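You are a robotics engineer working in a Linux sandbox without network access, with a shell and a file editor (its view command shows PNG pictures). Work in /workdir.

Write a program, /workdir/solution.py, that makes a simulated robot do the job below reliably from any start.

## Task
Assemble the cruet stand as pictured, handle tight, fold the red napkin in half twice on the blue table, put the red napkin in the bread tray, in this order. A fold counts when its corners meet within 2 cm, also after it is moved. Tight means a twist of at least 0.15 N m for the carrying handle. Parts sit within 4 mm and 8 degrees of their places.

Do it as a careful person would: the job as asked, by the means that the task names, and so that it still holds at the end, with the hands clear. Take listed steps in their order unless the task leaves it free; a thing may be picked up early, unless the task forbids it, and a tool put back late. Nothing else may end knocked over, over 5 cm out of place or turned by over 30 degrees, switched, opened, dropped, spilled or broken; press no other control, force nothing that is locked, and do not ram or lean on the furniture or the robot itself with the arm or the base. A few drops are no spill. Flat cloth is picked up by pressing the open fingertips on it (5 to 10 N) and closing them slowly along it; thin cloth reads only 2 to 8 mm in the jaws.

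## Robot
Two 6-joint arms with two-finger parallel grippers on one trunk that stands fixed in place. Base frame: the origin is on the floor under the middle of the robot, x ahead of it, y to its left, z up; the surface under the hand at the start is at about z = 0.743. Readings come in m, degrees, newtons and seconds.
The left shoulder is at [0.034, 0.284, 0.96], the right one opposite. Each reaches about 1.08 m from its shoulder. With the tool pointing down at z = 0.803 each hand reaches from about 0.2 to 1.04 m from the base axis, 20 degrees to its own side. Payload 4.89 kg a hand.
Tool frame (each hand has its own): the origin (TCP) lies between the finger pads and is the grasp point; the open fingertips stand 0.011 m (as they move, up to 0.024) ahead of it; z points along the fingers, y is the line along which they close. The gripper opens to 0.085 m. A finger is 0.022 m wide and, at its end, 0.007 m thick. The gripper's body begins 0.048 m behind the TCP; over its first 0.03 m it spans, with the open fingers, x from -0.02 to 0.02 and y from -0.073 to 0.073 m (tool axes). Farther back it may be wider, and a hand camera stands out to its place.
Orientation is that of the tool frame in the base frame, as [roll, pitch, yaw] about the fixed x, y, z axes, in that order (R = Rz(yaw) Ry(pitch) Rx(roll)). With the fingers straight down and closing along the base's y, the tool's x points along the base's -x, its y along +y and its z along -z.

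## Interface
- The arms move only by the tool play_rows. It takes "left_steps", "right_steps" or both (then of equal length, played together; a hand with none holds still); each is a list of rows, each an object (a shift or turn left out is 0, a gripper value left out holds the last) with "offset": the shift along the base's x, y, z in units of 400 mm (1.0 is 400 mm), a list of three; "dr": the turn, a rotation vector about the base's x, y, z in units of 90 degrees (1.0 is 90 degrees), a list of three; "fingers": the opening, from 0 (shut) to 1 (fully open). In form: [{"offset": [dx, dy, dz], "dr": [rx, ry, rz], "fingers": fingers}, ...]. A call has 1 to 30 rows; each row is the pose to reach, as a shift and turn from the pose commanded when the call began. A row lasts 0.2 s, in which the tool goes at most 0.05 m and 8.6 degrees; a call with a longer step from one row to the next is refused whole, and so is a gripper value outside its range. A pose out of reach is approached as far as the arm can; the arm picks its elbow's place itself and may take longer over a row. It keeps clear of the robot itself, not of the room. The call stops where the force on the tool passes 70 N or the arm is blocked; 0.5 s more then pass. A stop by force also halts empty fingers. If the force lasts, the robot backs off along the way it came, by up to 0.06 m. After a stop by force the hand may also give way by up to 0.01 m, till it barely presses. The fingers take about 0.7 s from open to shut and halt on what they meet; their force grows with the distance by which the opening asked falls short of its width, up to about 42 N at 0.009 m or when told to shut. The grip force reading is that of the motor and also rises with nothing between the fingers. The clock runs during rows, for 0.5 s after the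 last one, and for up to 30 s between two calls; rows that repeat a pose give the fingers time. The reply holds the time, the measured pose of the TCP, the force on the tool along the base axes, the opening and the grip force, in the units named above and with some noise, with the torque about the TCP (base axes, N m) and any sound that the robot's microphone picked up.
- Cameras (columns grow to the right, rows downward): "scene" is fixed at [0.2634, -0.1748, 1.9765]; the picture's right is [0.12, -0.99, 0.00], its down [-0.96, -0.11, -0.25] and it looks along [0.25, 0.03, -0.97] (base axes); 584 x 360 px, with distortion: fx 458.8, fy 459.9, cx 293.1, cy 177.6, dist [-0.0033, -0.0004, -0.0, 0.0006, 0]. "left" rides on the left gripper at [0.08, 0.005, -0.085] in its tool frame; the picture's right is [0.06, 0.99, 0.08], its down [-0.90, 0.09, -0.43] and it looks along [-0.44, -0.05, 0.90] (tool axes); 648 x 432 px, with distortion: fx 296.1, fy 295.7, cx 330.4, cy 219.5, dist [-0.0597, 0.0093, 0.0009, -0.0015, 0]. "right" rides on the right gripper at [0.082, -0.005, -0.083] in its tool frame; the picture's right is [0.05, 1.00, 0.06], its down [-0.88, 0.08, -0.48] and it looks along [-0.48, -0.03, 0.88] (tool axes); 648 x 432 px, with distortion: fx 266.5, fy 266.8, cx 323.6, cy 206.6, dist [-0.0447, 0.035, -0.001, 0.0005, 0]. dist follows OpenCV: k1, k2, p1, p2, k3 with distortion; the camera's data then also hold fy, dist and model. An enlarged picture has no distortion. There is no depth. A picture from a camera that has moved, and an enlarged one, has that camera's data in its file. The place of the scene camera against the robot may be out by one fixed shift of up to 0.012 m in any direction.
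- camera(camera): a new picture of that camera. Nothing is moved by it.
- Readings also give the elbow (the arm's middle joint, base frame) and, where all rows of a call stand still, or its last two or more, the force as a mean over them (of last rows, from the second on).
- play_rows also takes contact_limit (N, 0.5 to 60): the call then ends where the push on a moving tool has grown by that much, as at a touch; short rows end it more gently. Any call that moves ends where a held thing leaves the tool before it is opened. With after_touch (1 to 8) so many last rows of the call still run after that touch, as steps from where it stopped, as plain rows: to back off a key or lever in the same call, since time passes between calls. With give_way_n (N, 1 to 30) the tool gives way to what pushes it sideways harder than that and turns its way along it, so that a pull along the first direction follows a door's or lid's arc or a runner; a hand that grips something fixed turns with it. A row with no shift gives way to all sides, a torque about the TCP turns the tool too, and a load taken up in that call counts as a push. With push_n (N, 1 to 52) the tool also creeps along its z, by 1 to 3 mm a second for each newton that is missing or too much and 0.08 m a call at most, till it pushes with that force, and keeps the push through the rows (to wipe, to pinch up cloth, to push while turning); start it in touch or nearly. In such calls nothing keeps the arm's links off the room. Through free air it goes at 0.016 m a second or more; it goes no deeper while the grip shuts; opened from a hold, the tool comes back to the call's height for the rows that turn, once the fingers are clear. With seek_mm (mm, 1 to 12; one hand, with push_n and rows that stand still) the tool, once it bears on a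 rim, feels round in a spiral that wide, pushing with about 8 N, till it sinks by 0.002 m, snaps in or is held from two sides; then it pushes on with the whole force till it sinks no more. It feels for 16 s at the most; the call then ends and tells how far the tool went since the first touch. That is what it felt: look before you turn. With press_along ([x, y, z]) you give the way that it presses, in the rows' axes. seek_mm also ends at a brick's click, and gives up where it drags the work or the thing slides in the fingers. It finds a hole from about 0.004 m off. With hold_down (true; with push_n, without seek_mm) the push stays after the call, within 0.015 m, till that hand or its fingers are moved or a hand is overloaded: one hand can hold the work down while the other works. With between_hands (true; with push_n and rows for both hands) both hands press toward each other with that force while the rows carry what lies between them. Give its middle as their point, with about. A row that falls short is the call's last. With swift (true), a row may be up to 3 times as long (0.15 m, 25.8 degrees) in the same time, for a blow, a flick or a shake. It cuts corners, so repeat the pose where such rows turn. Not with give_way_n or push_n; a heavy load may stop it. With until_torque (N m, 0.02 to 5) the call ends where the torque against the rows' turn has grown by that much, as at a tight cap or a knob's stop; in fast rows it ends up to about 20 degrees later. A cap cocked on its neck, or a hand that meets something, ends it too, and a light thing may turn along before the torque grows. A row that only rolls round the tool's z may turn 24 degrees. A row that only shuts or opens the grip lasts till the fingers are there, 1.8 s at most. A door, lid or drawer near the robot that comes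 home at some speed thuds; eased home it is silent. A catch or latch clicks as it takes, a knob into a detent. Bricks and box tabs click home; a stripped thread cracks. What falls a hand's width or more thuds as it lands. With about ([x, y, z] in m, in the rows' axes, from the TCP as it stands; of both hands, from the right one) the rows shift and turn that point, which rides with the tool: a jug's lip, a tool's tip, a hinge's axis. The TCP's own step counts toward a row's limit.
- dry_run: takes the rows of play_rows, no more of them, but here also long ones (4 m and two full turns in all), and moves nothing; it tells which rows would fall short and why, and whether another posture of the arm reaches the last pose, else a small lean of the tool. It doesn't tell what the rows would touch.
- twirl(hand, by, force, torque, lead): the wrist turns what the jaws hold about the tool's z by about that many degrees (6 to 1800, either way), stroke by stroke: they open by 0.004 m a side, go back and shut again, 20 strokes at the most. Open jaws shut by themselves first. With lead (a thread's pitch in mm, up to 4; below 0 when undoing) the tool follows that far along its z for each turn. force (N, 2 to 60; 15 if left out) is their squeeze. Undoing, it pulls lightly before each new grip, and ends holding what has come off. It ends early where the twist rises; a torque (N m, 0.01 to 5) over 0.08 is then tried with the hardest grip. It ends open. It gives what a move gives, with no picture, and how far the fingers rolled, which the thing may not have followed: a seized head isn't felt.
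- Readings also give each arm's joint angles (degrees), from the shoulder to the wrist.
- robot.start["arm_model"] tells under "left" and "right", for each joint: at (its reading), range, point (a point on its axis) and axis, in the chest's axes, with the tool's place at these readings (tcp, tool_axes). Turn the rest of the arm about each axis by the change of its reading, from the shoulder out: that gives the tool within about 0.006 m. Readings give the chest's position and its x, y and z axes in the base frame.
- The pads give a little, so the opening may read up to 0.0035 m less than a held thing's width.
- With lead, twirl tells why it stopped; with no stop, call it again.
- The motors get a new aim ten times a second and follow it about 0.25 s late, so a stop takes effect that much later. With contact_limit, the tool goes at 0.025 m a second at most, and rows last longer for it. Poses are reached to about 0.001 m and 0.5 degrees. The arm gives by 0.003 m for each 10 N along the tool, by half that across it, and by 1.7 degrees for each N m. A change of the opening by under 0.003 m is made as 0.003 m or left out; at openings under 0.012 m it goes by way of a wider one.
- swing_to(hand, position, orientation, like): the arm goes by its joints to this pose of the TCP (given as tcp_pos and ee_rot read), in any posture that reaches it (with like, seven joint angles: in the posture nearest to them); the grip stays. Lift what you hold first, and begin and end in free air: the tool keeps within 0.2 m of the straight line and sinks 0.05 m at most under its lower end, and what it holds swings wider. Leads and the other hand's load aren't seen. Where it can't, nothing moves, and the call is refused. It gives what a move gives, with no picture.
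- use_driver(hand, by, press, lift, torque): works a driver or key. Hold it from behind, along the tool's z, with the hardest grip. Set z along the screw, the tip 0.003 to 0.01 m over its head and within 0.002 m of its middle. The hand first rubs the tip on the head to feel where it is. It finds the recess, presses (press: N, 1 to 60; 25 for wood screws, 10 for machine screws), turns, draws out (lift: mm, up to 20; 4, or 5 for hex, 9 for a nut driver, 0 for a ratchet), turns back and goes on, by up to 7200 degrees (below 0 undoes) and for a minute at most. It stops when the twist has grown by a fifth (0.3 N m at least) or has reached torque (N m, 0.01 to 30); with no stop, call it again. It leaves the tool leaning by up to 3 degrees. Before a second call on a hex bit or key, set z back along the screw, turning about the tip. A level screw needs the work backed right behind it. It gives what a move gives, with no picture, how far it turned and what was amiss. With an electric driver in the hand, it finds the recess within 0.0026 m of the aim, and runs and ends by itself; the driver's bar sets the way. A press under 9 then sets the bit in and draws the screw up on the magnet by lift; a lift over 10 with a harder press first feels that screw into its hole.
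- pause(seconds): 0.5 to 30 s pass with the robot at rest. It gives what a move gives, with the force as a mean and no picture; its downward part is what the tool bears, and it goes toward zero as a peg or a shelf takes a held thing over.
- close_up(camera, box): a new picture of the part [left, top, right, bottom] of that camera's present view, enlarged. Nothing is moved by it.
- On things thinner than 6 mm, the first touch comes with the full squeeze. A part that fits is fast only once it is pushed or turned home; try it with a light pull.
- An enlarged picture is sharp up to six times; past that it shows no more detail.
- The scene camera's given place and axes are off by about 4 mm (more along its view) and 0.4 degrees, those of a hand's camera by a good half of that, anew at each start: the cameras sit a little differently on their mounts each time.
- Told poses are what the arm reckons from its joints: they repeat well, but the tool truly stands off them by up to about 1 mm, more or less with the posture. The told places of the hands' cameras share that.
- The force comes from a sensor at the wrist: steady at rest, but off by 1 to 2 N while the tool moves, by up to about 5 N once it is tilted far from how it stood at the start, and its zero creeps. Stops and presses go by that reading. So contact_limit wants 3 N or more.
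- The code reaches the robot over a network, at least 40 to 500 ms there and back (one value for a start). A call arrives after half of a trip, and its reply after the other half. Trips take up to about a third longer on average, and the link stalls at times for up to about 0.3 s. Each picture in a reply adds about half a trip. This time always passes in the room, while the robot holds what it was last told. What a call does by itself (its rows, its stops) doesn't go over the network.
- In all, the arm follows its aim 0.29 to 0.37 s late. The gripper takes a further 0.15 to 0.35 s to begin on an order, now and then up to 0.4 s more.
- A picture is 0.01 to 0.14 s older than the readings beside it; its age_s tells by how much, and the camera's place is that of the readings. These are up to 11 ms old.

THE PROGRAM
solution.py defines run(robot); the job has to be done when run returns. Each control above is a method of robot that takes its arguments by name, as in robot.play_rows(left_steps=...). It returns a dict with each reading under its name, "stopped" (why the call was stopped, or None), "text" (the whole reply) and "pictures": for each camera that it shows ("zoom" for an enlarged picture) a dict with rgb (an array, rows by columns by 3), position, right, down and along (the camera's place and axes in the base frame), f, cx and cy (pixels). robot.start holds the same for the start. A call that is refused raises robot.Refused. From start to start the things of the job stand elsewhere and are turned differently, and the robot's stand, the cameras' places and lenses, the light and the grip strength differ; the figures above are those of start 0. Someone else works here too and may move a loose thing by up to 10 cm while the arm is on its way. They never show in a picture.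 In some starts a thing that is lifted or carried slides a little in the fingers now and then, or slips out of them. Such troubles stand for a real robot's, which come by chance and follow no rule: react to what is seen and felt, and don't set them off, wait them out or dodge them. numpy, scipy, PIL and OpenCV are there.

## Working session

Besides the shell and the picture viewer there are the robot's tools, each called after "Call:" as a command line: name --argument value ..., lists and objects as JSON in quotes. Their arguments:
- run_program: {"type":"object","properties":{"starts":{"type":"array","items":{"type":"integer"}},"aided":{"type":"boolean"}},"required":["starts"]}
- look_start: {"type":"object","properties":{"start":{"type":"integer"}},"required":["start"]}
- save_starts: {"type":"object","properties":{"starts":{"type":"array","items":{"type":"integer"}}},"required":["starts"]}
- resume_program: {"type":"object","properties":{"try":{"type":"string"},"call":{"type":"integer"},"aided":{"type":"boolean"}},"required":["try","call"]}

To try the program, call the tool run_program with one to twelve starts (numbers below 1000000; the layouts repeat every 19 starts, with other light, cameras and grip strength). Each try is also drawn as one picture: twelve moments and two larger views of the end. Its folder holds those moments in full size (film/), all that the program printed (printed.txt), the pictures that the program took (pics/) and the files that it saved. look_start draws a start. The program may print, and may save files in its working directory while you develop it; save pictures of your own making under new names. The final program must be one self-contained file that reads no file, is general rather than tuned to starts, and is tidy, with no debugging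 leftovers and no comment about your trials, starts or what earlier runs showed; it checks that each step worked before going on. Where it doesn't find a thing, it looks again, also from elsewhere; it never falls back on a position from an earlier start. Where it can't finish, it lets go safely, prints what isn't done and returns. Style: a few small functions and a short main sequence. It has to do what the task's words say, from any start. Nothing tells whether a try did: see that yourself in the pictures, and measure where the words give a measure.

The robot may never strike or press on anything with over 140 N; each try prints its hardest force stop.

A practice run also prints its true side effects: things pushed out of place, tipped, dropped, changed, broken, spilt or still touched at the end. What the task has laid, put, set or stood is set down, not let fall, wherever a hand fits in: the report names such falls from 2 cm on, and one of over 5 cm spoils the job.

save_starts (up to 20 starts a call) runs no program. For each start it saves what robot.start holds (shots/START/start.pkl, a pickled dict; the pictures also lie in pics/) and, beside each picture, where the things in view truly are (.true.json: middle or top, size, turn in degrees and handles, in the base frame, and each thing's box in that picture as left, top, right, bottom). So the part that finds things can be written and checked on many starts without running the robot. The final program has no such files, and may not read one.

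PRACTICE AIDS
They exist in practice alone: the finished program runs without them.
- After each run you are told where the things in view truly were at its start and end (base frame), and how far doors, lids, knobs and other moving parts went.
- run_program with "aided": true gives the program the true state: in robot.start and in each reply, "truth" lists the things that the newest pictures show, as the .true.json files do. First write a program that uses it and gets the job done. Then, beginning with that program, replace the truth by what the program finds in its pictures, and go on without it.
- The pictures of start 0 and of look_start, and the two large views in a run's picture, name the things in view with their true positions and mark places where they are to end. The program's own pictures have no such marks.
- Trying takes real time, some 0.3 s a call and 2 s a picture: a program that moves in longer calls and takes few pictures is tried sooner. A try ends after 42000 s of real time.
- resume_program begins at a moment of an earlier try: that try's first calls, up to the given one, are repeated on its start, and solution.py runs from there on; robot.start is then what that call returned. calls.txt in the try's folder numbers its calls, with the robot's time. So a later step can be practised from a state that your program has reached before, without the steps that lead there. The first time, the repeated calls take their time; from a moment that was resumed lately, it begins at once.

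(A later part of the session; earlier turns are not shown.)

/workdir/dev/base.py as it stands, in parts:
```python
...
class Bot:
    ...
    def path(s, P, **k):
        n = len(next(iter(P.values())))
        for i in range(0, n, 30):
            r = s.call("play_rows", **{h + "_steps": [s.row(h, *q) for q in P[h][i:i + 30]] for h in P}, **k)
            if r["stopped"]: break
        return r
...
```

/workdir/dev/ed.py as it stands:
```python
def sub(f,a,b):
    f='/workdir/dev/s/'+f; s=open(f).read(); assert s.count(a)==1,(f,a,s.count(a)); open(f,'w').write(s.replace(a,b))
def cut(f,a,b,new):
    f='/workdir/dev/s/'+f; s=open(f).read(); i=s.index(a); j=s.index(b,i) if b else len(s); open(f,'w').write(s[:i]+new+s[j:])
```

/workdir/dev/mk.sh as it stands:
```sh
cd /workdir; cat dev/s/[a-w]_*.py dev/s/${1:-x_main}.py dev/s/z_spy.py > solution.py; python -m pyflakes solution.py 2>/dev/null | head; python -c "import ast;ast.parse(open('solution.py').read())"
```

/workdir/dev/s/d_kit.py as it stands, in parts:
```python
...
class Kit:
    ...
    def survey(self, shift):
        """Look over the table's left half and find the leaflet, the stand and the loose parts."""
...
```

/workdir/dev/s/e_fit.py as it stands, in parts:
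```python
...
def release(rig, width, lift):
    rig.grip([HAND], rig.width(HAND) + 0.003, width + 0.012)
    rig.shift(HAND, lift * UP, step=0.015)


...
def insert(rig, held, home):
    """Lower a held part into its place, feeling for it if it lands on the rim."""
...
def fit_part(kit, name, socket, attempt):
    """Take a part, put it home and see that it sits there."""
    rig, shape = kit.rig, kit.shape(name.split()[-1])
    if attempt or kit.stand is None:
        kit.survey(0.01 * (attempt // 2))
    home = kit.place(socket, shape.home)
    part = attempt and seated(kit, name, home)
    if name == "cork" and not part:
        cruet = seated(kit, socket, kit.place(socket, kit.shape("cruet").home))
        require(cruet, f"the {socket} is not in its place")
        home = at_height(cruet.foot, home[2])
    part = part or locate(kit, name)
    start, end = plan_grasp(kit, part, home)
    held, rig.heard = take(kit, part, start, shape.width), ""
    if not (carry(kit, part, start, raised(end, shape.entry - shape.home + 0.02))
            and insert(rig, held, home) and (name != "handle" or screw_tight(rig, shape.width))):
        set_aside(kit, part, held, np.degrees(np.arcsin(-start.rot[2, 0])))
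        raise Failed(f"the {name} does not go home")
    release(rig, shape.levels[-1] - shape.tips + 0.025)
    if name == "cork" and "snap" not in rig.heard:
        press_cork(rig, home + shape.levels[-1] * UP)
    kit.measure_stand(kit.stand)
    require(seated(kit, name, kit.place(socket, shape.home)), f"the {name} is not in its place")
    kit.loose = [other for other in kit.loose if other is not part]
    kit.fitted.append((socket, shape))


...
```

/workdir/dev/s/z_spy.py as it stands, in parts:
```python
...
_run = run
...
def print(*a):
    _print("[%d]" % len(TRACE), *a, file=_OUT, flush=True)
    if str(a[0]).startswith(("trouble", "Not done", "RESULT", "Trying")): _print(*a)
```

Call:
run_program --starts '[38,44,56,46,47,48,50,51]' --aided true

```text
start 38: the program crashed; ended at 58 s after 30 calls; force stops 0; side effects: none; picture: runs/030_start38/film.png
truly, at the start (base frame, m): cruet stand middle [0.725, 0.13, 0.761], turned -89.0 degrees; oil cruet middle [0.518, 0.238, 0.79], turned -88.0 degrees; vinegar cruet middle [0.522, 0.064, 0.79], turned -60.0 degrees; salt pot middle [0.473, 0.335, 0.769], turned -161.0 degrees; paprika pot middle [0.745, 0.257, 0.769], turned -8.0 degrees; cork stopper middle [0.603, 0.098, 0.754], turned -31.0 degrees; cork stopper middle [0.55, 0.143, 0.754], turned 101.0 degrees; carrying handle middle [0.686, 0.255, 0.805], turned -67.0 degrees; red napkin middle [0.599, -0.171, 0.743], its own corners [[0.443, 0.006, 0.744], [0.425, -0.316, 0.744], [0.747, -0.342, 0.744], [0.765, -0.019, 0.744]], 100% lying open; blue table top [0.711, -0.152, 0.743], turned -93.0 degrees; bread tray inside top [0.647, -0.499, 0.748], turned -109.0 degrees; bread tray middle [0.647, -0.499, 0.756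], turned -109.0 degrees; red tape gun middle [0.634, 0.469, 0.772], turned 8.0 degrees
truly, at the end (base frame, m): cruet stand middle [0.725, 0.13, 0.761], turned -89.0 degrees; oil cruet middle [0.518, 0.238, 0.79], turned -88.0 degrees; vinegar cruet middle [0.522, 0.064, 0.79], turned -60.0 degrees; salt pot middle [0.473, 0.335, 0.769], turned -161.0 degrees; paprika pot middle [0.745, 0.257, 0.769], turned -8.0 degrees; cork stopper middle [0.603, 0.098, 0.754], turned -31.0 degrees; cork stopper middle [0.55, 0.143, 0.754], turned 101.0 degrees; carrying handle middle [0.686, 0.255, 0.805], turned -67.0 degrees; red napkin middle [0.599, -0.171, 0.744], its own corners [[0.443, 0.006, 0.744], [0.425, -0.316, 0.744], [0.747, -0.342, 0.744], [0.765, -0.019, 0.744]], 100% lying open; blue table top [0.711, -0.152, 0.743], turned -93.0 degrees; bread tray inside top [0.647, -0.499, 0.748], turned -109.0 degrees; bread tray middle [0.647, -0.499, 0.756], turned -109.0 degrees; cruet leaflet middle [0.928, 0.116, 0.874], turned -93.0 degrees
truly, parts that move: brown carton right bottom flap turns from 90 (shut) to 0 (open) degrees: -0 at the start, -0 to -0 on the way, -0 at the end; brown carton back bottom flap turns from 90 (shut) to 0 (open) degrees: 0 at the start, 0 to 0 on the way, 0 at the end
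Traceback (most recent call last):
  File "solution.py", line 973, in run
    try: _run(robot)
         ~~~~^^^^^^^
  File "solution.py", line 942, in run
    assemble(kit)
    ~~~~~~~~^^^^^
  File "solution.py", line 934, in assemble
    persist(kit.rig, partial(fit_part, kit, name, socket), 6)
    ~~~~~~~^^^^^^^^^^^^^^^^^^^^^^^^^^^^^^^^^^^^^^^^^^^^^^^^^^
  File "solution.py", line 402, in persist
    return step(attempt)
  File "solution.py", line 907, in fit_part
    rig, shape = kit.rig, kit.shape(name.split()[-1])
                          ~~~~~~~~~^^^^^^^^^^^^^^^^^^
  File "solution.py", line 544, in shape
    return Shape(*(self.scale / 1000 * np.array(sizes) for sizes in SHAPES[kind]))
  File "solution.py", line 544, in <genexpr>
    return Shape(*(self.scale / 1000 * np.array(sizes) for sizes in SHAPES[kind]))
                   ~~~~~~~~~~~^~~~~~
TypeError: unsupported operand type(s) for /: 'NoneType' and 'int'

start 44: the program crashed; ended at 53 s after 30 calls; force stops 0; side effects: none; picture: runs/030_start44/film.png
truly, at the start (base frame, m): cruet stand middle [0.8, 0.176, 0.758], turned -91.0 degrees; oil cruet middle [0.647, 0.33, 0.789], turned 44.0 degrees; vinegar cruet middle [0.603, 0.192, 0.789], turned 32.0 degrees; salt pot middle [0.828, 0.354, 0.766], turned -141.0 degrees; paprika pot middle [0.677, 0.079, 0.766], turned 166.0 degrees; cork stopper middle [0.743, 0.303, 0.75], turned 90.0 degrees; cork stopper middle [0.615, 0.259, 0.75], turned 99.0 degrees; carrying handle middle [0.684, 0.194, 0.806], turned -70.0 degrees; red napkin middle [0.723, -0.11, 0.738], its own corners [[0.56, 0.061, 0.738], [0.554, -0.262, 0.738], [0.877, -0.274, 0.738], [0.882, 0.049, 0.738]], 100% lying open; blue table top [0.807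, -0.11, 0.738], turned -90.0 degrees; bread tray inside top [0.686, -0.439, 0.743], turned -91.0 degrees; red tape gun middle [0.66, 0.563, 0.767], turned 8.0 degrees; bread tray middle [0.686, -0.439, 0.751], turned -91.0 degrees; preserve jar middle [0.879, 0.576, 0.795], turned -164.0 degrees
truly, at the end (base frame, m): cruet stand middle [0.8, 0.176, 0.758], turned -91.0 degrees; oil cruet middle [0.647, 0.33, 0.789], turned 44.0 degrees; vinegar cruet middle [0.603, 0.192, 0.789], turned 32.0 degrees; salt pot middle [0.828, 0.354, 0.766], turned -141.0 degrees; paprika pot middle [0.677, 0.079, 0.766], turned 166.0 degrees; cork stopper middle [0.615, 0.259, 0.75], turned 99.0 degrees; carrying handle middle [0.684, 0.194, 0.806], turned -70.0 degrees; red napkin middle [0.723, -0.11, 0.738], its own corners [[0.56, 0.061, 0.738], [0.554, -0.262, 0.738], [0.877, -0.274, 0.738], [0.882, 0.049, 0.738]], 100% lying open; blue table top [0.807, -0.11, 0.738], turned -90.0 degrees; bread tray inside top [0.686, -0.439, 0.743], turned -91.0 degrees; bread tray middle [0.686, -0.439, 0.751], turned -91.0 degrees; cruet leaflet middle [1.007, 0.171, 0.877], turned -89.0 degrees
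Traceback (most recent call last):
  File "solution.py", line 973, in run
    try: _run(robot)
         ~~~~^^^^^^^
  File "solution.py", line 942, in run
    assemble(kit)
    ~~~~~~~~^^^^^
  File "solution.py", line 934, in assemble
    persist(kit.rig, partial(fit_part, kit, name, socket), 6)
    ~~~~~~~^^^^^^^^^^^^^^^^^^^^^^^^^^^^^^^^^^^^^^^^^^^^^^^^^^
  File "solution.py", line 402, in persist
    return step(attempt)
  File "solution.py", line 907, in fit_part
    rig, shape = kit.rig, kit.shape(name.split()[-1])
                          ~~~~~~~~~^^^^^^^^^^^^^^^^^^
  File "solution.py", line 544, in shape
    return Shape(*(self.scale / 1000 * np.array(sizes) for sizes in SHAPES[kind]))
  File "solution.py", line 544, in <genexpr>
    return Shape(*(self.scale / 1000 * np.array(sizes) for sizes in SHAPES[kind]))
                   ~~~~~~~~~~~^~~~~~
TypeError: unsupported operand type(s) for /: 'NoneType' and 'int'

start 56: the program crashed; ended at 57 s after 30 calls; force stops 0; side effects: none; picture: runs/030_start56/film.png
truly, at the start (base frame, m): cruet stand middle [0.811, 0.261, 0.753], turned 86.0 degrees; oil cruet middle [0.925, 0.454, 0.78], turned 138.0 degrees; vinegar cruet middle [0.784, 0.437, 0.78], turned -35.0 degrees; salt pot middle [0.624, 0.268, 0.76], turned -4.0 degrees; paprika pot middle [0.706, 0.268, 0.76], turned 50.0 degrees; cork stopper middle [0.693, 0.35, 0.746], turned -9.0 degrees; cork stopper middle [0.614, 0.385, 0.746], turned 142.0 degrees; carrying handle middle [0.801, 0.39, 0.795], turned -80.0 degrees; red napkin middle [0.792, -0.049, 0.736], its own corners [[0.637, 0.129, 0.736], [0.617, -0.193, 0.736], [0.938, -0.22, 0.736], [0.958, 0.103, 0.736]], 100% lying open; blue table top [0.878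, -0.014, 0.736], turned -91.0 degrees; bread tray inside top [0.799, -0.356, 0.74], turned -115.0 degrees; syrup bottle middle [0.633, 0.662, 0.801], turned 96.0 degrees; red tape gun middle [0.773, 0.667, 0.764], turned 40.0 degrees
truly, at the end (base frame, m): cruet stand middle [0.811, 0.261, 0.753], turned 86.0 degrees; oil cruet middle [0.925, 0.454, 0.78], turned 138.0 degrees; vinegar cruet middle [0.784, 0.437, 0.78], turned -35.0 degrees; salt pot middle [0.624, 0.268, 0.76], turned -4.0 degrees; paprika pot middle [0.706, 0.268, 0.76], turned 50.0 degrees; cork stopper middle [0.693, 0.35, 0.746], turned -9.0 degrees; cork stopper middle [0.614, 0.385, 0.746], turned 142.0 degrees; carrying handle middle [0.801, 0.39, 0.795], turned -80.0 degrees; red napkin middle [0.792, -0.049, 0.736], its own corners [[0.637, 0.129, 0.736], [0.617, -0.193, 0.736], [0.938, -0.22, 0.736], [0.958, 0.103, 0.736]], 100% lying open; blue table top [0.878, -0.014, 0.736], turned -91.0 degrees; bread tray inside top [0.799, -0.356, 0.74], turned -115.0 degrees; bread tray middle [0.799, -0.356, 0.747], turned -115.0 degrees; cruet leaflet middle [1.072, 0.249, 0.872], turned -94.0 degrees
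Traceback (most recent call last):
  File "solution.py", line 973, in run
    try: _run(robot)
         ~~~~^^^^^^^
  File "solution.py", line 942, in run
    assemble(kit)
    ~~~~~~~~^^^^^
  File "solution.py", line 934, in assemble
    persist(kit.rig, partial(fit_part, kit, name, socket), 6)
    ~~~~~~~^^^^^^^^^^^^^^^^^^^^^^^^^^^^^^^^^^^^^^^^^^^^^^^^^^
  File "solution.py", line 402, in persist
    return step(attempt)
  File "solution.py", line 907, in fit_part
    rig, shape = kit.rig, kit.shape(name.split()[-1])
                          ~~~~~~~~~^^^^^^^^^^^^^^^^^^
  File "solution.py", line 544, in shape
    return Shape(*(self.scale / 1000 * np.array(sizes) for sizes in SHAPES[kind]))
  File "solution.py", line 544, in <genexpr>
    return Shape(*(self.scale / 1000 * np.array(sizes) for sizes in SHAPES[kind]))
                   ~~~~~~~~~~~^~~~~~
TypeError: unsupported operand type(s) for /: 'NoneType' and 'int'

start 46: the program crashed; ended at 57 s after 30 calls; force stops 0; side effects: none; picture: runs/030_start46/film.png
truly, at the start (base frame, m): cruet stand middle [0.744, 0.331, 0.762], turned -98.0 degrees; oil cruet middle [0.513, 0.396, 0.789], turned 149.0 degrees; vinegar cruet middle [0.817, 0.512, 0.789], turned 54.0 degrees; salt pot middle [0.599, 0.421, 0.769], turned -115.0 degrees; paprika pot middle [0.484, 0.145, 0.769], turned 166.0 degrees; cork stopper middle [0.708, 0.224, 0.755], turned -158.0 degrees; cork stopper middle [0.651, 0.374, 0.755], turned -152.0 degrees; carrying handle middle [0.677, 0.483, 0.804], turned -117.0 degrees; red napkin middle [0.683, 0.025, 0.744], its own corners [[0.509, 0.185, 0.745], [0.525, -0.138, 0.745], [0.847, -0.129, 0.745], [0.832, 0.194, 0.745]], 100% lying open; blue table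 top [0.763, 0.064, 0.744], turned -90.0 degrees; bread tray inside top [0.662, -0.266, 0.749], turned -83.0 degrees; bread tray middle [0.662, -0.266, 0.757], turned -83.0 degrees; syrup bottle middle [0.5, 0.696, 0.81], turned -120.0 degrees; craft bottle middle [0.691, 0.698, 0.8], turned -38.0 degrees
truly, at the end (base frame, m): cruet stand middle [0.744, 0.331, 0.762], turned -98.0 degrees; oil cruet middle [0.513, 0.396, 0.789], turned 149.0 degrees; vinegar cruet middle [0.817, 0.512, 0.789], turned 54.0 degrees; salt pot middle [0.599, 0.421, 0.769], turned -115.0 degrees; paprika pot middle [0.484, 0.145, 0.769], turned 166.0 degrees; cork stopper middle [0.708, 0.224, 0.755], turned -158.0 degrees; cork stopper middle [0.651, 0.374, 0.755], turned -152.0 degrees; carrying handle middle [0.677, 0.483, 0.804], turned -117.0 degrees; red napkin middle [0.683, 0.025, 0.744], its own corners [[0.509, 0.185, 0.745], [0.525, -0.138, 0.745], [0.847, -0.129, 0.745], [0.832, 0.194, 0.745]], 100% lying open; blue table top [0.763, 0.064, 0.744], turned -90.0 degrees; bread tray inside top [0.662, -0.266, 0.749], turned -83.0 degrees; bread tray middle [0.662, -0.266, 0.757], turned -83.0 degrees; cruet leaflet middle [0.967, 0.345, 0.874], turned -87.0 degrees
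Traceback (most recent call last):
  File "solution.py", line 973, in run
    try: _run(robot)
         ~~~~^^^^^^^
  File "solution.py", line 942, in run
    assemble(kit)
    ~~~~~~~~^^^^^
  File "solution.py", line 934, in assemble
    persist(kit.rig, partial(fit_part, kit, name, socket), 6)
    ~~~~~~~^^^^^^^^^^^^^^^^^^^^^^^^^^^^^^^^^^^^^^^^^^^^^^^^^^
  File "solution.py", line 402, in persist
    return step(attempt)
  File "solution.py", line 907, in fit_part
    rig, shape = kit.rig, kit.shape(name.split()[-1])
                          ~~~~~~~~~^^^^^^^^^^^^^^^^^^
  File "solution.py", line 544, in shape
    return Shape(*(self.scale / 1000 * np.array(sizes) for sizes in SHAPES[kind]))
  File "solution.py", line 544, in <genexpr>
    return Shape(*(self.scale / 1000 * np.array(sizes) for sizes in SHAPES[kind]))
                   ~~~~~~~~~~~^~~~~~
TypeError: unsupported operand type(s) for /: 'NoneType' and 'int'

start 47: the program crashed; ended at 62 s after 32 calls; force stops 0; side effects: none; picture: runs/030_start47/film.png
truly, at the start (base frame, m): cruet stand middle [0.83, 0.075, 0.75], turned -95.0 degrees; oil cruet middle [0.664, 0.243, 0.777], turned -141.0 degrees; vinegar cruet middle [0.879, 0.33, 0.777], turned 54.0 degrees; salt pot middle [0.653, 0.345, 0.757], turned 57.0 degrees; paprika pot middle [0.633, 0.146, 0.757], turned 168.0 degrees; cork stopper middle [0.581, 0.061, 0.743], turned 173.0 degrees; cork stopper middle [0.627, 0.057, 0.743], turned -141.0 degrees; carrying handle middle [0.785, 0.281, 0.791], turned -88.0 degrees; red napkin middle [0.743, -0.179, 0.732], its own corners [[0.583, -0.005, 0.733], [0.571, -0.328, 0.733], [0.894, -0.346, 0.733], [0.906, -0.023, 0.733]], 100% lying open; blue table top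 [0.825, -0.15, 0.732], turned -93.0 degrees; bread tray inside top [0.755, -0.467, 0.737], turned -94.0 degrees; bread tray middle [0.755, -0.467, 0.745], turned -94.0 degrees
truly, at the end (base frame, m): cruet stand middle [0.83, 0.075, 0.75], turned -95.0 degrees; oil cruet middle [0.664, 0.243, 0.777], turned -141.0 degrees; vinegar cruet middle [0.879, 0.33, 0.777], turned 54.0 degrees; salt pot middle [0.653, 0.345, 0.757], turned 57.0 degrees; paprika pot middle [0.633, 0.146, 0.757], turned 168.0 degrees; cork stopper middle [0.581, 0.061, 0.743], turned 173.0 degrees; cork stopper middle [0.627, 0.057, 0.743], turned -141.0 degrees; carrying handle middle [0.785, 0.281, 0.791], turned -88.0 degrees; red napkin middle [0.743, -0.179, 0.732], its own corners [[0.583, -0.005, 0.733], [0.571, -0.328, 0.733], [0.894, -0.346, 0.733], [0.906, -0.023, 0.733]], 100% lying open; blue table top [0.825, -0.15, 0.732], turned -93.0 degrees; bread tray inside top [0.755, -0.467, 0.737], turned -94.0 degrees; cruet leaflet middle [1.022, 0.003, 0.855], turned -94.0 degrees; bread tray middle [0.755, -0.467, 0.745], turned -94.0 degrees
Traceback (most recent call last):
  File "solution.py", line 973, in run
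    try: _run(robot)
         ~~~~^^^^^^^
  File "solution.py", line 942, in run
    assemble(kit)
    ~~~~~~~~^^^^^
  File "solution.py", line 934, in assemble
    persist(kit.rig, partial(fit_part, kit, name, socket), 6)
    ~~~~~~~^^^^^^^^^^^^^^^^^^^^^^^^^^^^^^^^^^^^^^^^^^^^^^^^^^
  File "solution.py", line 402, in persist
    return step(attempt)
  File "solution.py", line 907, in fit_part
    rig, shape = kit.rig, kit.shape(name.split()[-1])
                          ~~~~~~~~~^^^^^^^^^^^^^^^^^^
  File "solution.py", line 544, in shape
    return Shape(*(self.scale / 1000 * np.array(sizes) for sizes in SHAPES[kind]))
  File "solution.py", line 544, in <genexpr>
    return Shape(*(self.scale / 1000 * np.array(sizes) for sizes in SHAPES[kind]))
                   ~~~~~~~~~~~^~~~~~
TypeError: unsupported operand type(s) for /: 'NoneType' and 'int'

start 48: the program crashed; ended at 60 s after 30 calls; force stops 0; side effects: none; picture: runs/030_start48/film.png
truly, at the start (base frame, m): cruet stand middle [0.787, 0.09, 0.765], turned -83.0 degrees; oil cruet middle [0.813, 0.236, 0.792], turned -108.0 degrees; vinegar cruet middle [0.586, 0.244, 0.792], turned -155.0 degrees; salt pot middle [0.575, 0.057, 0.772], turned -123.0 degrees; paprika pot middle [0.668, 0.27, 0.772], turned 120.0 degrees; cork stopper middle [0.699, 0.197, 0.758], turned 141.0 degrees; cork stopper middle [0.606, 0.289, 0.758], turned -169.0 degrees; carrying handle middle [0.855, 0.285, 0.808], turned -105.0 degrees; red napkin middle [0.64, -0.206, 0.748], its own corners [[0.492, -0.022, 0.748], [0.459, -0.343, 0.748], [0.78, -0.383, 0.748], [0.813, -0.062, 0.748]], 100% lying open; blue table top [0.745, -0.177, 0.747], turned -95.0 degrees; bread tray inside top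 [0.689, -0.528, 0.752], turned -93.0 degrees; bread tray middle [0.689, -0.528, 0.76], turned -93.0 degrees; tumbler middle [0.635, 0.494, 0.793], turned -5.0 degrees
truly, at the end (base frame, m): cruet stand middle [0.787, 0.09, 0.765], turned -83.0 degrees; oil cruet middle [0.813, 0.236, 0.792], turned -108.0 degrees; vinegar cruet middle [0.586, 0.244, 0.792], turned -155.0 degrees; salt pot middle [0.575, 0.057, 0.772], turned -123.0 degrees; paprika pot middle [0.668, 0.27, 0.772], turned 120.0 degrees; cork stopper middle [0.606, 0.289, 0.758], turned -169.0 degrees; carrying handle middle [0.855, 0.285, 0.808], turned -105.0 degrees; red napkin middle [0.64, -0.206, 0.748], its own corners [[0.492, -0.022, 0.748], [0.459, -0.343, 0.748], [0.78, -0.383, 0.748], [0.813, -0.062, 0.748]], 100% lying open; blue table top [0.745, -0.177, 0.747], turned -95.0 degrees; bread tray inside top [0.689, -0.528, 0.752], turned -93.0 degrees; bread tray middle [0.689, -0.528, 0.76], turned -93.0 degrees; cruet leaflet middle [0.973, 0.012, 0.882], turned -95.0 degrees
Traceback (most recent call last):
  File "solution.py", line 973, in run
    try: _run(robot)
         ~~~~^^^^^^^
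  File "solution.py", line 942, in run
    assemble(kit)
    ~~~~~~~~^^^^^
  File "solution.py", line 934, in assemble
    persist(kit.rig, partial(fit_part, kit, name, socket), 6)
    ~~~~~~~^^^^^^^^^^^^^^^^^^^^^^^^^^^^^^^^^^^^^^^^^^^^^^^^^^
  File "solution.py", line 402, in persist
    return step(attempt)
  File "solution.py", line 907, in fit_part
    rig, shape = kit.rig, kit.shape(name.split()[-1])
                          ~~~~~~~~~^^^^^^^^^^^^^^^^^^
  File "solution.py", line 544, in shape
    return Shape(*(self.scale / 1000 * np.array(sizes) for sizes in SHAPES[kind]))
  File "solution.py", line 544, in <genexpr>
    return Shape(*(self.scale / 1000 * np.array(sizes) for sizes in SHAPES[kind]))
                   ~~~~~~~~~~~^~~~~~
TypeError: unsupported operand type(s) for /: 'NoneType' and 'int'

start 50: the program crashed; ended at 67 s after 31 calls; force stops 0; side effects: none; picture: runs/030_start50/film.png
truly, at the start (base frame, m): cruet stand middle [0.822, 0.183, 0.75], turned -82.0 degrees; oil cruet middle [0.666, 0.241, 0.777], turned 90.0 degrees; vinegar cruet middle [0.671, 0.356, 0.777], turned 29.0 degrees; salt pot middle [0.693, 0.165, 0.757], turned 68.0 degrees; paprika pot middle [0.779, 0.38, 0.757], turned 81.0 degrees; cork stopper middle [0.808, 0.284, 0.743], turned 171.0 degrees; cork stopper middle [0.733, 0.335, 0.743], turned 34.0 degrees; carrying handle middle [0.913, 0.337, 0.792], turned -107.0 degrees; red napkin middle [0.73, -0.146, 0.732], its own corners [[0.556, 0.014, 0.732], [0.571, -0.309, 0.732], [0.894, -0.3, 0.732], [0.879, 0.023, 0.732]], 100% lying open; blue table top [0.836, -0.12, 0.732], turned -91.0 degrees; bread tray inside top [0.659, -0.434, 0.737], turned -91.0 degrees; red tape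 gun middle [0.721, 0.554, 0.761], turned 1.0 degrees; bread tray middle [0.659, -0.434, 0.745], turned -91.0 degrees; craft bottle middle [0.885, 0.589, 0.788], turned -129.0 degrees
truly, at the end (base frame, m): cruet stand middle [0.822, 0.183, 0.75], turned -82.0 degrees; oil cruet middle [0.666, 0.241, 0.777], turned 90.0 degrees; vinegar cruet middle [0.671, 0.356, 0.777], turned 29.0 degrees; salt pot middle [0.693, 0.165, 0.757], turned 68.0 degrees; paprika pot middle [0.779, 0.38, 0.757], turned 81.0 degrees; carrying handle middle [0.913, 0.337, 0.792], turned -107.0 degrees; red napkin middle [0.73, -0.146, 0.732], its own corners [[0.556, 0.014, 0.732], [0.571, -0.309, 0.733], [0.894, -0.3, 0.732], [0.879, 0.023, 0.732]], 100% lying open; blue table top [0.836, -0.12, 0.732], turned -91.0 degrees; bread tray inside top [0.659, -0.434, 0.737], turned -91.0 degrees; bread tray middle [0.659, -0.434, 0.745], turned -91.0 degrees; cruet leaflet middle [1.043, 0.156, 0.869], turned -91.0 degrees
Traceback (most recent call last):
  File "solution.py", line 973, in run
    try: _run(robot)
         ~~~~^^^^^^^
  File "solution.py", line 942, in run
    assemble(kit)
    ~~~~~~~~^^^^^
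  File "solution.py", line 934, in assemble
    persist(kit.rig, partial(fit_part, kit, name, socket), 6)
    ~~~~~~~^^^^^^^^^^^^^^^^^^^^^^^^^^^^^^^^^^^^^^^^^^^^^^^^^^
  File "solution.py", line 402, in persist
    return step(attempt)
  File "solution.py", line 907, in fit_part
    rig, shape = kit.rig, kit.shape(name.split()[-1])
                          ~~~~~~~~~^^^^^^^^^^^^^^^^^^
  File "solution.py", line 544, in shape
    return Shape(*(self.scale / 1000 * np.array(sizes) for sizes in SHAPES[kind]))
  File "solution.py", line 544, in <genexpr>
    return Shape(*(self.scale / 1000 * np.array(sizes) for sizes in SHAPES[kind]))
                   ~~~~~~~~~~~^~~~~~
TypeError: unsupported operand type(s) for /: 'NoneType' and 'int'

start 51: the program crashed; ended at 62 s after 30 calls; force stops 0; side effects: none; picture: runs/030_start51/film.png
truly, at the start (base frame, m): cruet stand middle [0.808, 0.219, 0.758], turned -96.0 degrees; oil cruet middle [0.629, 0.276, 0.787], turned -94.0 degrees; vinegar cruet middle [0.649, 0.361, 0.787], turned 73.0 degrees; salt pot middle [0.822, 0.354, 0.765], turned -68.0 degrees; paprika pot middle [0.51, 0.164, 0.765], turned -99.0 degrees; cork stopper middle [0.576, 0.225, 0.75], turned -53.0 degrees; cork stopper middle [0.617, 0.439, 0.75], turned -132.0 degrees; carrying handle middle [0.793, 0.418, 0.803], turned -97.0 degrees; red napkin middle [0.679, -0.047, 0.739], its own corners [[0.536, 0.141, 0.739], [0.494, -0.18, 0.739], [0.814, -0.228, 0.739], [0.855, 0.093, 0.739]], 100% lying open; blue table top [0.776, -0.018, 0.738], turned -94.0 degrees; bread tray inside top [0.607, -0.363, 0.744], turned -75.0 degrees; bread tray middle [0.607, -0.363, 0.752], turned -75.0 degrees; fig jar middle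 [0.573, 0.687, 0.803], turned 166.0 degrees; red tape gun middle [0.768, 0.646, 0.767], turned 24.0 degrees
truly, at the end (base frame, m): cruet stand middle [0.808, 0.219, 0.758], turned -96.0 degrees; oil cruet middle [0.629, 0.276, 0.787], turned -94.0 degrees; vinegar cruet middle [0.649, 0.361, 0.787], turned 73.0 degrees; salt pot middle [0.822, 0.354, 0.765], turned -68.0 degrees; paprika pot middle [0.51, 0.164, 0.765], turned -99.0 degrees; cork stopper middle [0.576, 0.225, 0.75], turned -53.0 degrees; cork stopper middle [0.617, 0.439, 0.75], turned -132.0 degrees; carrying handle middle [0.793, 0.418, 0.803], turned -97.0 degrees; red napkin middle [0.679, -0.047, 0.739], its own corners [[0.536, 0.141, 0.739], [0.494, -0.18, 0.739], [0.814, -0.228, 0.739], [0.855, 0.093, 0.739]], 100% lying open; blue table top [0.776, -0.018, 0.738], turned -94.0 degrees; bread tray inside top [0.607, -0.363, 0.744], turned -75.0 degrees; bread tray middle [0.607, -0.363, 0.752], turned -75.0 degrees; cruet leaflet middle [0.995, 0.248, 0.871], turned -94.0 degrees
Traceback (most recent call last):
  File "solution.py", line 973, in run
    try: _run(robot)
         ~~~~^^^^^^^
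  File "solution.py", line 942, in run
    assemble(kit)
    ~~~~~~~~^^^^^
  File "solution.py", line 934, in assemble
    persist(kit.rig, partial(fit_part, kit, name, socket), 6)
    ~~~~~~~^^^^^^^^^^^^^^^^^^^^^^^^^^^^^^^^^^^^^^^^^^^^^^^^^^
  File "solution.py", line 402, in persist
    return step(attempt)
  File "solution.py", line 907, in fit_part
    rig, shape = kit.rig, kit.shape(name.split()[-1])
                          ~~~~~~~~~^^^^^^^^^^^^^^^^^^
  File "solution.py", line 544, in shape
    return Shape(*(self.scale / 1000 * np.array(sizes) for sizes in SHAPES[kind]))
  File "solution.py", line 544, in <genexpr>
    return Shape(*(self.scale / 1000 * np.array(sizes) for sizes in SHAPES[kind]))
                   ~~~~~~~~~~~^~~~~~
TypeError: unsupported operand type(s) for /: 'NoneType' and 'int'
```

```bash
cd /workdir && python - <<'E'
import sys; sys.path.insert(0,'dev')
from ed import *
sub('e_fit.py','''    rig, shape = kit.rig, kit.shape(name.split()[-1])
    if attempt or kit.stand is None:
        kit.survey(0.01 * (attempt // 2))
''','''    if attempt or kit.stand is None:
        kit.survey(0.01 * (attempt // 2))
    rig, shape = kit.rig, kit.shape(name.split()[-1])
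''')
sub('z_spy.py','''    try: _run(robot)
''','''    try: _run(robot)
    except Exception as e: print(traceback.format_exc()); _print("CRASH", repr(e)[:150])
''')
E
sh dev/mk.sh
```

```text
(no output)
```

Call:
run_program --starts '[38,44]' --aided true

```text
start 38: the program ran to its end; ended at 203 s after 94 calls; force stops 0; side effects: cruet handle is still touched; picture: runs/031_start38/film.png
truly, at the start (base frame, m): cruet stand middle [0.725, 0.13, 0.761], turned -89.0 degrees; oil cruet middle [0.518, 0.238, 0.79], turned -88.0 degrees; vinegar cruet middle [0.522, 0.064, 0.79], turned -60.0 degrees; salt pot middle [0.473, 0.335, 0.769], turned -161.0 degrees; paprika pot middle [0.745, 0.257, 0.769], turned -8.0 degrees; cork stopper middle [0.603, 0.098, 0.754], turned -31.0 degrees; cork stopper middle [0.55, 0.143, 0.754], turned 101.0 degrees; carrying handle middle [0.686, 0.255, 0.805], turned -67.0 degrees; red napkin middle [0.599, -0.171, 0.743], its own corners [[0.443, 0.006, 0.744], [0.425, -0.316, 0.744], [0.747, -0.342, 0.744], [0.765, -0.019, 0.744]], 100% lying open; blue table top [0.711, -0.152, 0.743], turned -93.0 degrees; bread tray inside top [0.647, -0.499, 0.748], turned -109.0 degrees; bread tray middle [0.647, -0.499, 0.756], turned -109.0 degrees; red tape gun middle [0.634, 0.469, 0.772], turned 8.0 degrees
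truly, at the end (base frame, m): cruet stand middle [0.725, 0.13, 0.761], turned -81.0 degrees; oil cruet middle [0.518, 0.238, 0.79], turned -88.0 degrees; vinegar cruet middle [0.522, 0.064, 0.79], turned -60.0 degrees; salt pot middle [0.473, 0.335, 0.769], turned -161.0 degrees; paprika pot middle [0.745, 0.257, 0.769], turned -8.0 degrees; cork stopper middle [0.603, 0.098, 0.754], turned -31.0 degrees; cork stopper middle [0.55, 0.143, 0.754], turned 101.0 degrees; carrying handle middle [0.725, 0.13, 0.831], turned 41.0 degrees; red napkin middle [0.599, -0.171, 0.744], its own corners [[0.443, 0.006, 0.744], [0.425, -0.316, 0.744], [0.747, -0.342, 0.744], [0.765, -0.019, 0.744]], 100% lying open; blue table top [0.711, -0.152, 0.743], turned -93.0 degrees; bread tray inside top [0.647, -0.499, 0.748], turned -109.0 degrees; cruet leaflet middle [0.928, 0.116, 0.874], turned -93.0 degrees; bread tray middle [0.647, -0.499, 0.756], turned -109.0 degrees; red tape gun middle [0.634, 0.469, 0.772], turned 8.0 degrees; address book middle [0.925, 0.452, 0.749], turned -110.0 degrees; tumbler middle [0.793, 0.557, 0.789], turned -8.0 degrees
truly, parts that move: brown carton right bottom flap turns from 90 (shut) to 0 (open) degrees: -0 at the start, -0 to -0 on the way, -0 at the end; brown carton back bottom flap turns from 90 (shut) to 0 (open) degrees: 0 at the start, 0 to 0 on the way, 0 at the end; brown carton right wall turns from 90 (shut) to 0 (open) degrees: 2 at the start, 2 to 2 on the way, 2 at the end
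CRASH TypeError("release() missing 1 required positional argument: 'lift'")

start 44: the program ran to its end; ended at 208 s after 100 calls; force stops 0; side effects: cruet handle is still touched; picture: runs/031_start44/film.png
truly, at the start (base frame, m): cruet stand middle [0.8, 0.176, 0.758], turned -91.0 degrees; oil cruet middle [0.647, 0.33, 0.789], turned 44.0 degrees; vinegar cruet middle [0.603, 0.192, 0.789], turned 32.0 degrees; salt pot middle [0.828, 0.354, 0.766], turned -141.0 degrees; paprika pot middle [0.677, 0.079, 0.766], turned 166.0 degrees; cork stopper middle [0.743, 0.303, 0.75], turned 90.0 degrees; cork stopper middle [0.615, 0.259, 0.75], turned 99.0 degrees; carrying handle middle [0.684, 0.194, 0.806], turned -70.0 degrees; red napkin middle [0.723, -0.11, 0.738], its own corners [[0.56, 0.061, 0.738], [0.554, -0.262, 0.738], [0.877, -0.274, 0.738], [0.882, 0.049, 0.738]], 100% lying open; blue table top [0.807, -0.11, 0.738], turned -90.0 degrees; bread tray inside top [0.686, -0.439, 0.743], turned -91.0 degrees; red tape gun middle [0.66, 0.563, 0.767], turned 8.0 degrees; bread tray middle [0.686, -0.439, 0.751], turned -91.0 degrees; preserve jar middle [0.879, 0.576, 0.795], turned -164.0 degrees
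truly, at the end (base frame, m): cruet stand middle [0.801, 0.177, 0.758], turned -92.0 degrees; oil cruet middle [0.647, 0.33, 0.789], turned 44.0 degrees; vinegar cruet middle [0.603, 0.192, 0.789], turned 32.0 degrees; paprika pot middle [0.677, 0.079, 0.766], turned 166.0 degrees; cork stopper middle [0.743, 0.303, 0.75], turned 90.0 degrees; cork stopper middle [0.615, 0.259, 0.75], turned 99.0 degrees; carrying handle middle [0.801, 0.177, 0.834], turned -66.0 degrees; red napkin middle [0.723, -0.11, 0.738], its own corners [[0.56, 0.061, 0.738], [0.554, -0.262, 0.738], [0.877, -0.274, 0.738], [0.882, 0.049, 0.738]], 100% lying open; blue table top [0.807, -0.11, 0.738], turned -90.0 degrees; bread tray inside top [0.686, -0.439, 0.743], turned -91.0 degrees; cruet leaflet middle [1.007, 0.171, 0.877], turned -89.0 degrees; bread tray middle [0.686, -0.439, 0.751], turned -91.0 degrees; address book middle [0.992, 0.513, 0.743], turned -44.0 degrees; red tape gun middle [0.66, 0.563, 0.767], turned 8.0 degrees
truly, parts that move: brown carton back bottom flap turns from 90 (shut) to 0 (open) degrees: 0 at the start, 0 to 0 on the way, 0 at the end; brown carton right wall turns from 90 (shut) to 0 (open) degrees: 2 at the start, 2 to 2 on the way, 2 at the end
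CRASH TypeError("release() missing 1 required positional argument: 'lift'")
```

```bash
cd /workdir && cat > dev/lint.py <<'E'
import ast,inspect,builtins,symtable,sys
src=open(sys.argv[1]).read().split('# ---- development only')[0]; G={}; exec(src,G); tree=ast.parse(src)
def walk(t):
    for s in t.get_symbols():
        if s.is_global() and s.is_referenced() and s.get_name() not in G and not hasattr(builtins,s.get_name()): print('undefined',s.get_name(),'in',t.get_name())
    for c in t.get_children(): walk(c)
walk(symtable.symtable(src,'s','exec'))
meth={}
for c in G.values():
    if inspect.isclass(c) and c.__name__ in [n.name for n in tree.body if isinstance(n,ast.ClassDef)]:
        for k,f in vars(c).items():
            if inspect.isfunction(f): meth.setdefault(k,[]).append(f)
used={n.id for n in ast.walk(tree) if isinstance(n,ast.Name) and isinstance(n.ctx,ast.Load)}|{n.attr for n in ast.walk(tree) if isinstance(n,ast.Attribute)}
for n in ast.walk(tree):
    if not isinstance(n,ast.Call) or any(isinstance(a,ast.Starred) for a in n.args) or any(k.arg is None for k in n.keywords): continue
    if isinstance(n.func,ast.Name) and n.func.id in G: fs,x=[G[n.func.id]],0
    elif isinstance(n.func,ast.Attribute) and n.func.attr in meth: fs,x=meth[n.func.attr],1
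    else: continue
    errs=[]
    for f in fs:
        try: inspect.signature(f).bind(*[0]*(len(n.args)+x),**{k.arg:0 for k in n.keywords})
        except TypeError as e: errs.append(e)
        except ValueError: pass
    if len(errs)==len(fs): print('line',n.lineno,ast.unparse(n)[:70],errs[0])
print('unused:',[k for k in list(G)+list(meth) if k not in used and not k.startswith('__') and k!='run'], 'lines',src.count('\n'))
E
echo 'cd /workdir; cat dev/s/[a-w]_*.py dev/s/${1:-x_main}.py dev/s/z_spy.py > solution.py; python dev/lint.py solution.py' > dev/mk.sh
python - <<'E'
import sys; sys.path.insert(0,'dev')
from ed import *
sub('e_fit.py','release(rig, shape.levels[-1]','release(rig, shape.width, shape.levels[-1]')
E
sh dev/mk.sh; grep -h stroke runs/031*/out.txt | cut -c1-90
```

```text
undefined hand in top
undefined side in top
unused: [] lines 946
[71] stroke 159.80039761060857 [0.0, 0.16, 0.02] None
[77] stroke 289.889074102741 [-0.03, 0.26, 0.02] None
[83] stroke 289.893348413293 [-0.03, 0.3, 0.01] None
[89] stroke 246.1166941192388 [-0.01, 0.18, -0.07] stopped in row 27 (left hand): the torq
[94] stroke 6.540229022008134 [-0.08, 0.01, -0.1] stopped in row 4 (left hand): the torque
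[72] stroke 149.96738004560507 [0.09, 0.29, 0.0] None
[78] stroke 290.0812903595006 [0.1, 0.21, 0.01] None
[84] stroke 289.91837303704415 [0.03, 0.26, 0.0] None
[90] stroke 290.2179852344827 [0.08, 0.24, 0.02] None
[96] stroke 66.84149621327649 [0.04, -0.07, -0.1] stopped in row 10 (left hand): the torqu
[100] stroke 11.260832485349965 [0.02, -0.02, -0.08] stopped in row 4 (left hand): the tor
```

Call:
run_program --starts '[38,44,56]' --aided true

```text
start 38: the program ran to its end; ended at 989 s after 484 calls; force stops 1, the hardest at 111 N; side effects: none; picture: runs/032_start38/film.png
truly, at the start (base frame, m): cruet stand middle [0.725, 0.13, 0.761], turned -89.0 degrees; oil cruet middle [0.518, 0.238, 0.79], turned -88.0 degrees; vinegar cruet middle [0.522, 0.064, 0.79], turned -60.0 degrees; salt pot middle [0.473, 0.335, 0.769], turned -161.0 degrees; paprika pot middle [0.745, 0.257, 0.769], turned -8.0 degrees; cork stopper middle [0.603, 0.098, 0.754], turned -31.0 degrees; cork stopper middle [0.55, 0.143, 0.754], turned 101.0 degrees; carrying handle middle [0.686, 0.255, 0.805], turned -67.0 degrees; red napkin middle [0.599, -0.171, 0.743], its own corners [[0.443, 0.006, 0.744], [0.425, -0.316, 0.744], [0.747, -0.342, 0.744], [0.765, -0.019, 0.744]], 100% lying open; blue table top [0.711, -0.152, 0.743], turned -93.0 degrees; bread tray inside top [0.647, -0.499, 0.748], turned -109.0 degrees; bread tray middle [0.647, -0.499, 0.756], turned -109.0 degrees; red tape gun middle [0.634, 0.469, 0.772], turned 8.0 degrees
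truly, at the end (base frame, m): cruet stand middle [0.727, 0.13, 0.761], turned -82.0 degrees; oil cruet middle [0.751, 0.177, 0.801], turned -89.0 degrees; vinegar cruet middle [0.577, 0.088, 0.79], turned -70.0 degrees; salt pot middle [0.685, 0.167, 0.78], turned -160.0 degrees; paprika pot middle [0.697, 0.083, 0.78], turned 42.0 degrees; cork stopper middle [0.751, 0.177, 0.849], turned -34.0 degrees; cork stopper middle [0.577, 0.088, 0.838], turned 114.0 degrees; carrying handle middle [0.727, 0.13, 0.831], turned 43.0 degrees; red napkin middle [0.599, -0.171, 0.744], its own corners [[0.443, 0.006, 0.744], [0.425, -0.316, 0.744], [0.747, -0.342, 0.744], [0.765, -0.019, 0.744]], 100% lying open; blue table top [0.711, -0.152, 0.743], turned -93.0 degrees; bread tray inside top [0.647, -0.499, 0.748], turned -109.0 degrees; cruet leaflet middle [0.928, 0.116, 0.874], turned -93.0 degrees; bread tray middle [0.647, -0.499, 0.756], turned -109.0 degrees; address book middle [0.925, 0.452, 0.749], turned -110.0 degrees; red tape gun middle [0.634, 0.469, 0.772], turned 8.0 degrees
truly, parts that move: brown carton right bottom flap turns from 90 (shut) to 0 (open) degrees: -0 at the start, -0 to -0 on the way, -0 at the end; brown carton back bottom flap turns from 90 (shut) to 0 (open) degrees: 0 at the start, 0 to 0 on the way, 0 at the end; brown carton right wall turns from 90 (shut) to 0 (open) degrees: 2 at the start, 2 to 2 on the way, 2 at the end
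Trying again: the cork does not go home
Trying again: the cork does not go home
Trying again: the cork is not in its place
Trying again: the vinegar cruet is not in its place
Trying again: the cork does not go home
Not done: the vinegar cruet is not in its place

start 44: the program ran to its end; ended at 398 s after 219 calls; force stops 0; side effects: none; picture: runs/032_start44/film.png
truly, at the start (base frame, m): cruet stand middle [0.8, 0.176, 0.758], turned -91.0 degrees; oil cruet middle [0.647, 0.33, 0.789], turned 44.0 degrees; vinegar cruet middle [0.603, 0.192, 0.789], turned 32.0 degrees; salt pot middle [0.828, 0.354, 0.766], turned -141.0 degrees; paprika pot middle [0.677, 0.079, 0.766], turned 166.0 degrees; cork stopper middle [0.743, 0.303, 0.75], turned 90.0 degrees; cork stopper middle [0.615, 0.259, 0.75], turned 99.0 degrees; carrying handle middle [0.684, 0.194, 0.806], turned -70.0 degrees; red napkin middle [0.723, -0.11, 0.738], its own corners [[0.56, 0.061, 0.738], [0.554, -0.262, 0.738], [0.877, -0.274, 0.738], [0.882, 0.049, 0.738]], 100% lying open; blue table top [0.807, -0.11, 0.738], turned -90.0 degrees; bread tray inside top [0.686, -0.439, 0.743], turned -91.0 degrees; red tape gun middle [0.66, 0.563, 0.767], turned 8.0 degrees; bread tray middle [0.686, -0.439, 0.751], turned -91.0 degrees; preserve jar middle [0.879, 0.576, 0.795], turned -164.0 degrees
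truly, at the end (base frame, m): cruet stand middle [0.802, 0.177, 0.758], turned -93.0 degrees; oil cruet middle [0.838, 0.222, 0.802], turned 45.0 degrees; vinegar cruet middle [0.834, 0.127, 0.802], turned 33.0 degrees; salt pot middle [0.765, 0.225, 0.779], turned -141.0 degrees; paprika pot middle [0.76, 0.132, 0.779], turned 167.0 degrees; cork stopper middle [0.834, 0.127, 0.853], turned 89.0 degrees; cork stopper middle [0.838, 0.222, 0.853], turned 99.0 degrees; carrying handle middle [0.802, 0.177, 0.834], turned -69.0 degrees; red napkin middle [0.723, -0.11, 0.738], its own corners [[0.56, 0.061, 0.738], [0.554, -0.262, 0.738], [0.877, -0.274, 0.738], [0.882, 0.049, 0.738]], 100% lying open; blue table top [0.807, -0.11, 0.738], turned -90.0 degrees; bread tray inside top [0.686, -0.439, 0.743], turned -91.0 degrees; cruet leaflet middle [1.007, 0.171, 0.877], turned -89.0 degrees; bread tray middle [0.686, -0.439, 0.751], turned -91.0 degrees; address book middle [0.992, 0.513, 0.743], turned -44.0 degrees; preserve jar middle [0.879, 0.576, 0.795], turned -164.0 degrees
truly, parts that move: brown carton back bottom flap turns from 90 (shut) to 0 (open) degrees: 0 at the start, 0 to 0 on the way, 0 at the end; brown carton right wall turns from 90 (shut) to 0 (open) degrees: 2 at the start, 2 to 2 on the way, 2 at the end

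start 56: the program ran to its end; ended at 423 s after 220 calls; force stops 0; side effects: none; picture: runs/032_start56/film.png
truly, at the start (base frame, m): cruet stand middle [0.811, 0.261, 0.753], turned 86.0 degrees; oil cruet middle [0.925, 0.454, 0.78], turned 138.0 degrees; vinegar cruet middle [0.784, 0.437, 0.78], turned -35.0 degrees; salt pot middle [0.624, 0.268, 0.76], turned -4.0 degrees; paprika pot middle [0.706, 0.268, 0.76], turned 50.0 degrees; cork stopper middle [0.693, 0.35, 0.746], turned -9.0 degrees; cork stopper middle [0.614, 0.385, 0.746], turned 142.0 degrees; carrying handle middle [0.801, 0.39, 0.795], turned -80.0 degrees; red napkin middle [0.792, -0.049, 0.736], its own corners [[0.637, 0.129, 0.736], [0.617, -0.193, 0.736], [0.938, -0.22, 0.736], [0.958, 0.103, 0.736]], 100% lying open; blue table top [0.878, -0.014, 0.736], turned -91.0 degrees; bread tray inside top [0.799, -0.356, 0.74], turned -115.0 degrees; syrup bottle middle [0.633, 0.662, 0.801], turned 96.0 degrees; red tape gun middle [0.773, 0.667, 0.764], turned 40.0 degrees
truly, at the end (base frame, m): cruet stand middle [0.81, 0.26, 0.753], turned 94.0 degrees; oil cruet middle [0.784, 0.217, 0.792], turned 138.0 degrees; vinegar cruet middle [0.779, 0.3, 0.792], turned -35.0 degrees; salt pot middle [0.847, 0.221, 0.772], turned -4.0 degrees; paprika pot middle [0.841, 0.303, 0.772], turned -49.0 degrees; cork stopper middle [0.779, 0.3, 0.837], turned -9.0 degrees; cork stopper middle [0.784, 0.217, 0.837], turned 142.0 degrees; carrying handle middle [0.81, 0.26, 0.82], turned -14.0 degrees; red napkin middle [0.792, -0.049, 0.736], its own corners [[0.637, 0.129, 0.736], [0.617, -0.193, 0.736], [0.938, -0.22, 0.736], [0.958, 0.103, 0.736]], 100%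 lying open; blue table top [0.878, -0.014, 0.736], turned -91.0 degrees; bread tray inside top [0.799, -0.356, 0.74], turned -115.0 degrees; cruet leaflet middle [1.072, 0.249, 0.872], turned -94.0 degrees; red tape gun middle [0.773, 0.667, 0.764], turned 40.0 degrees; syrup bottle middle [0.633, 0.662, 0.801], turned 96.0 degrees
truly, parts that move: brown carton right wall turns from 90 (shut) to 0 (open) degrees: 2 at the start, 2 to 2 on the way, 2 at the end; brown carton right bottom flap turns from 90 (shut) to 0 (open) degrees: -0 at the start, -0 to -0 on the way, -0 at the end; brown carton back wall turns from 90 (shut) to 0 (open) degrees: 178 at the start, 178 to 178 on the way, 178 at the end
```

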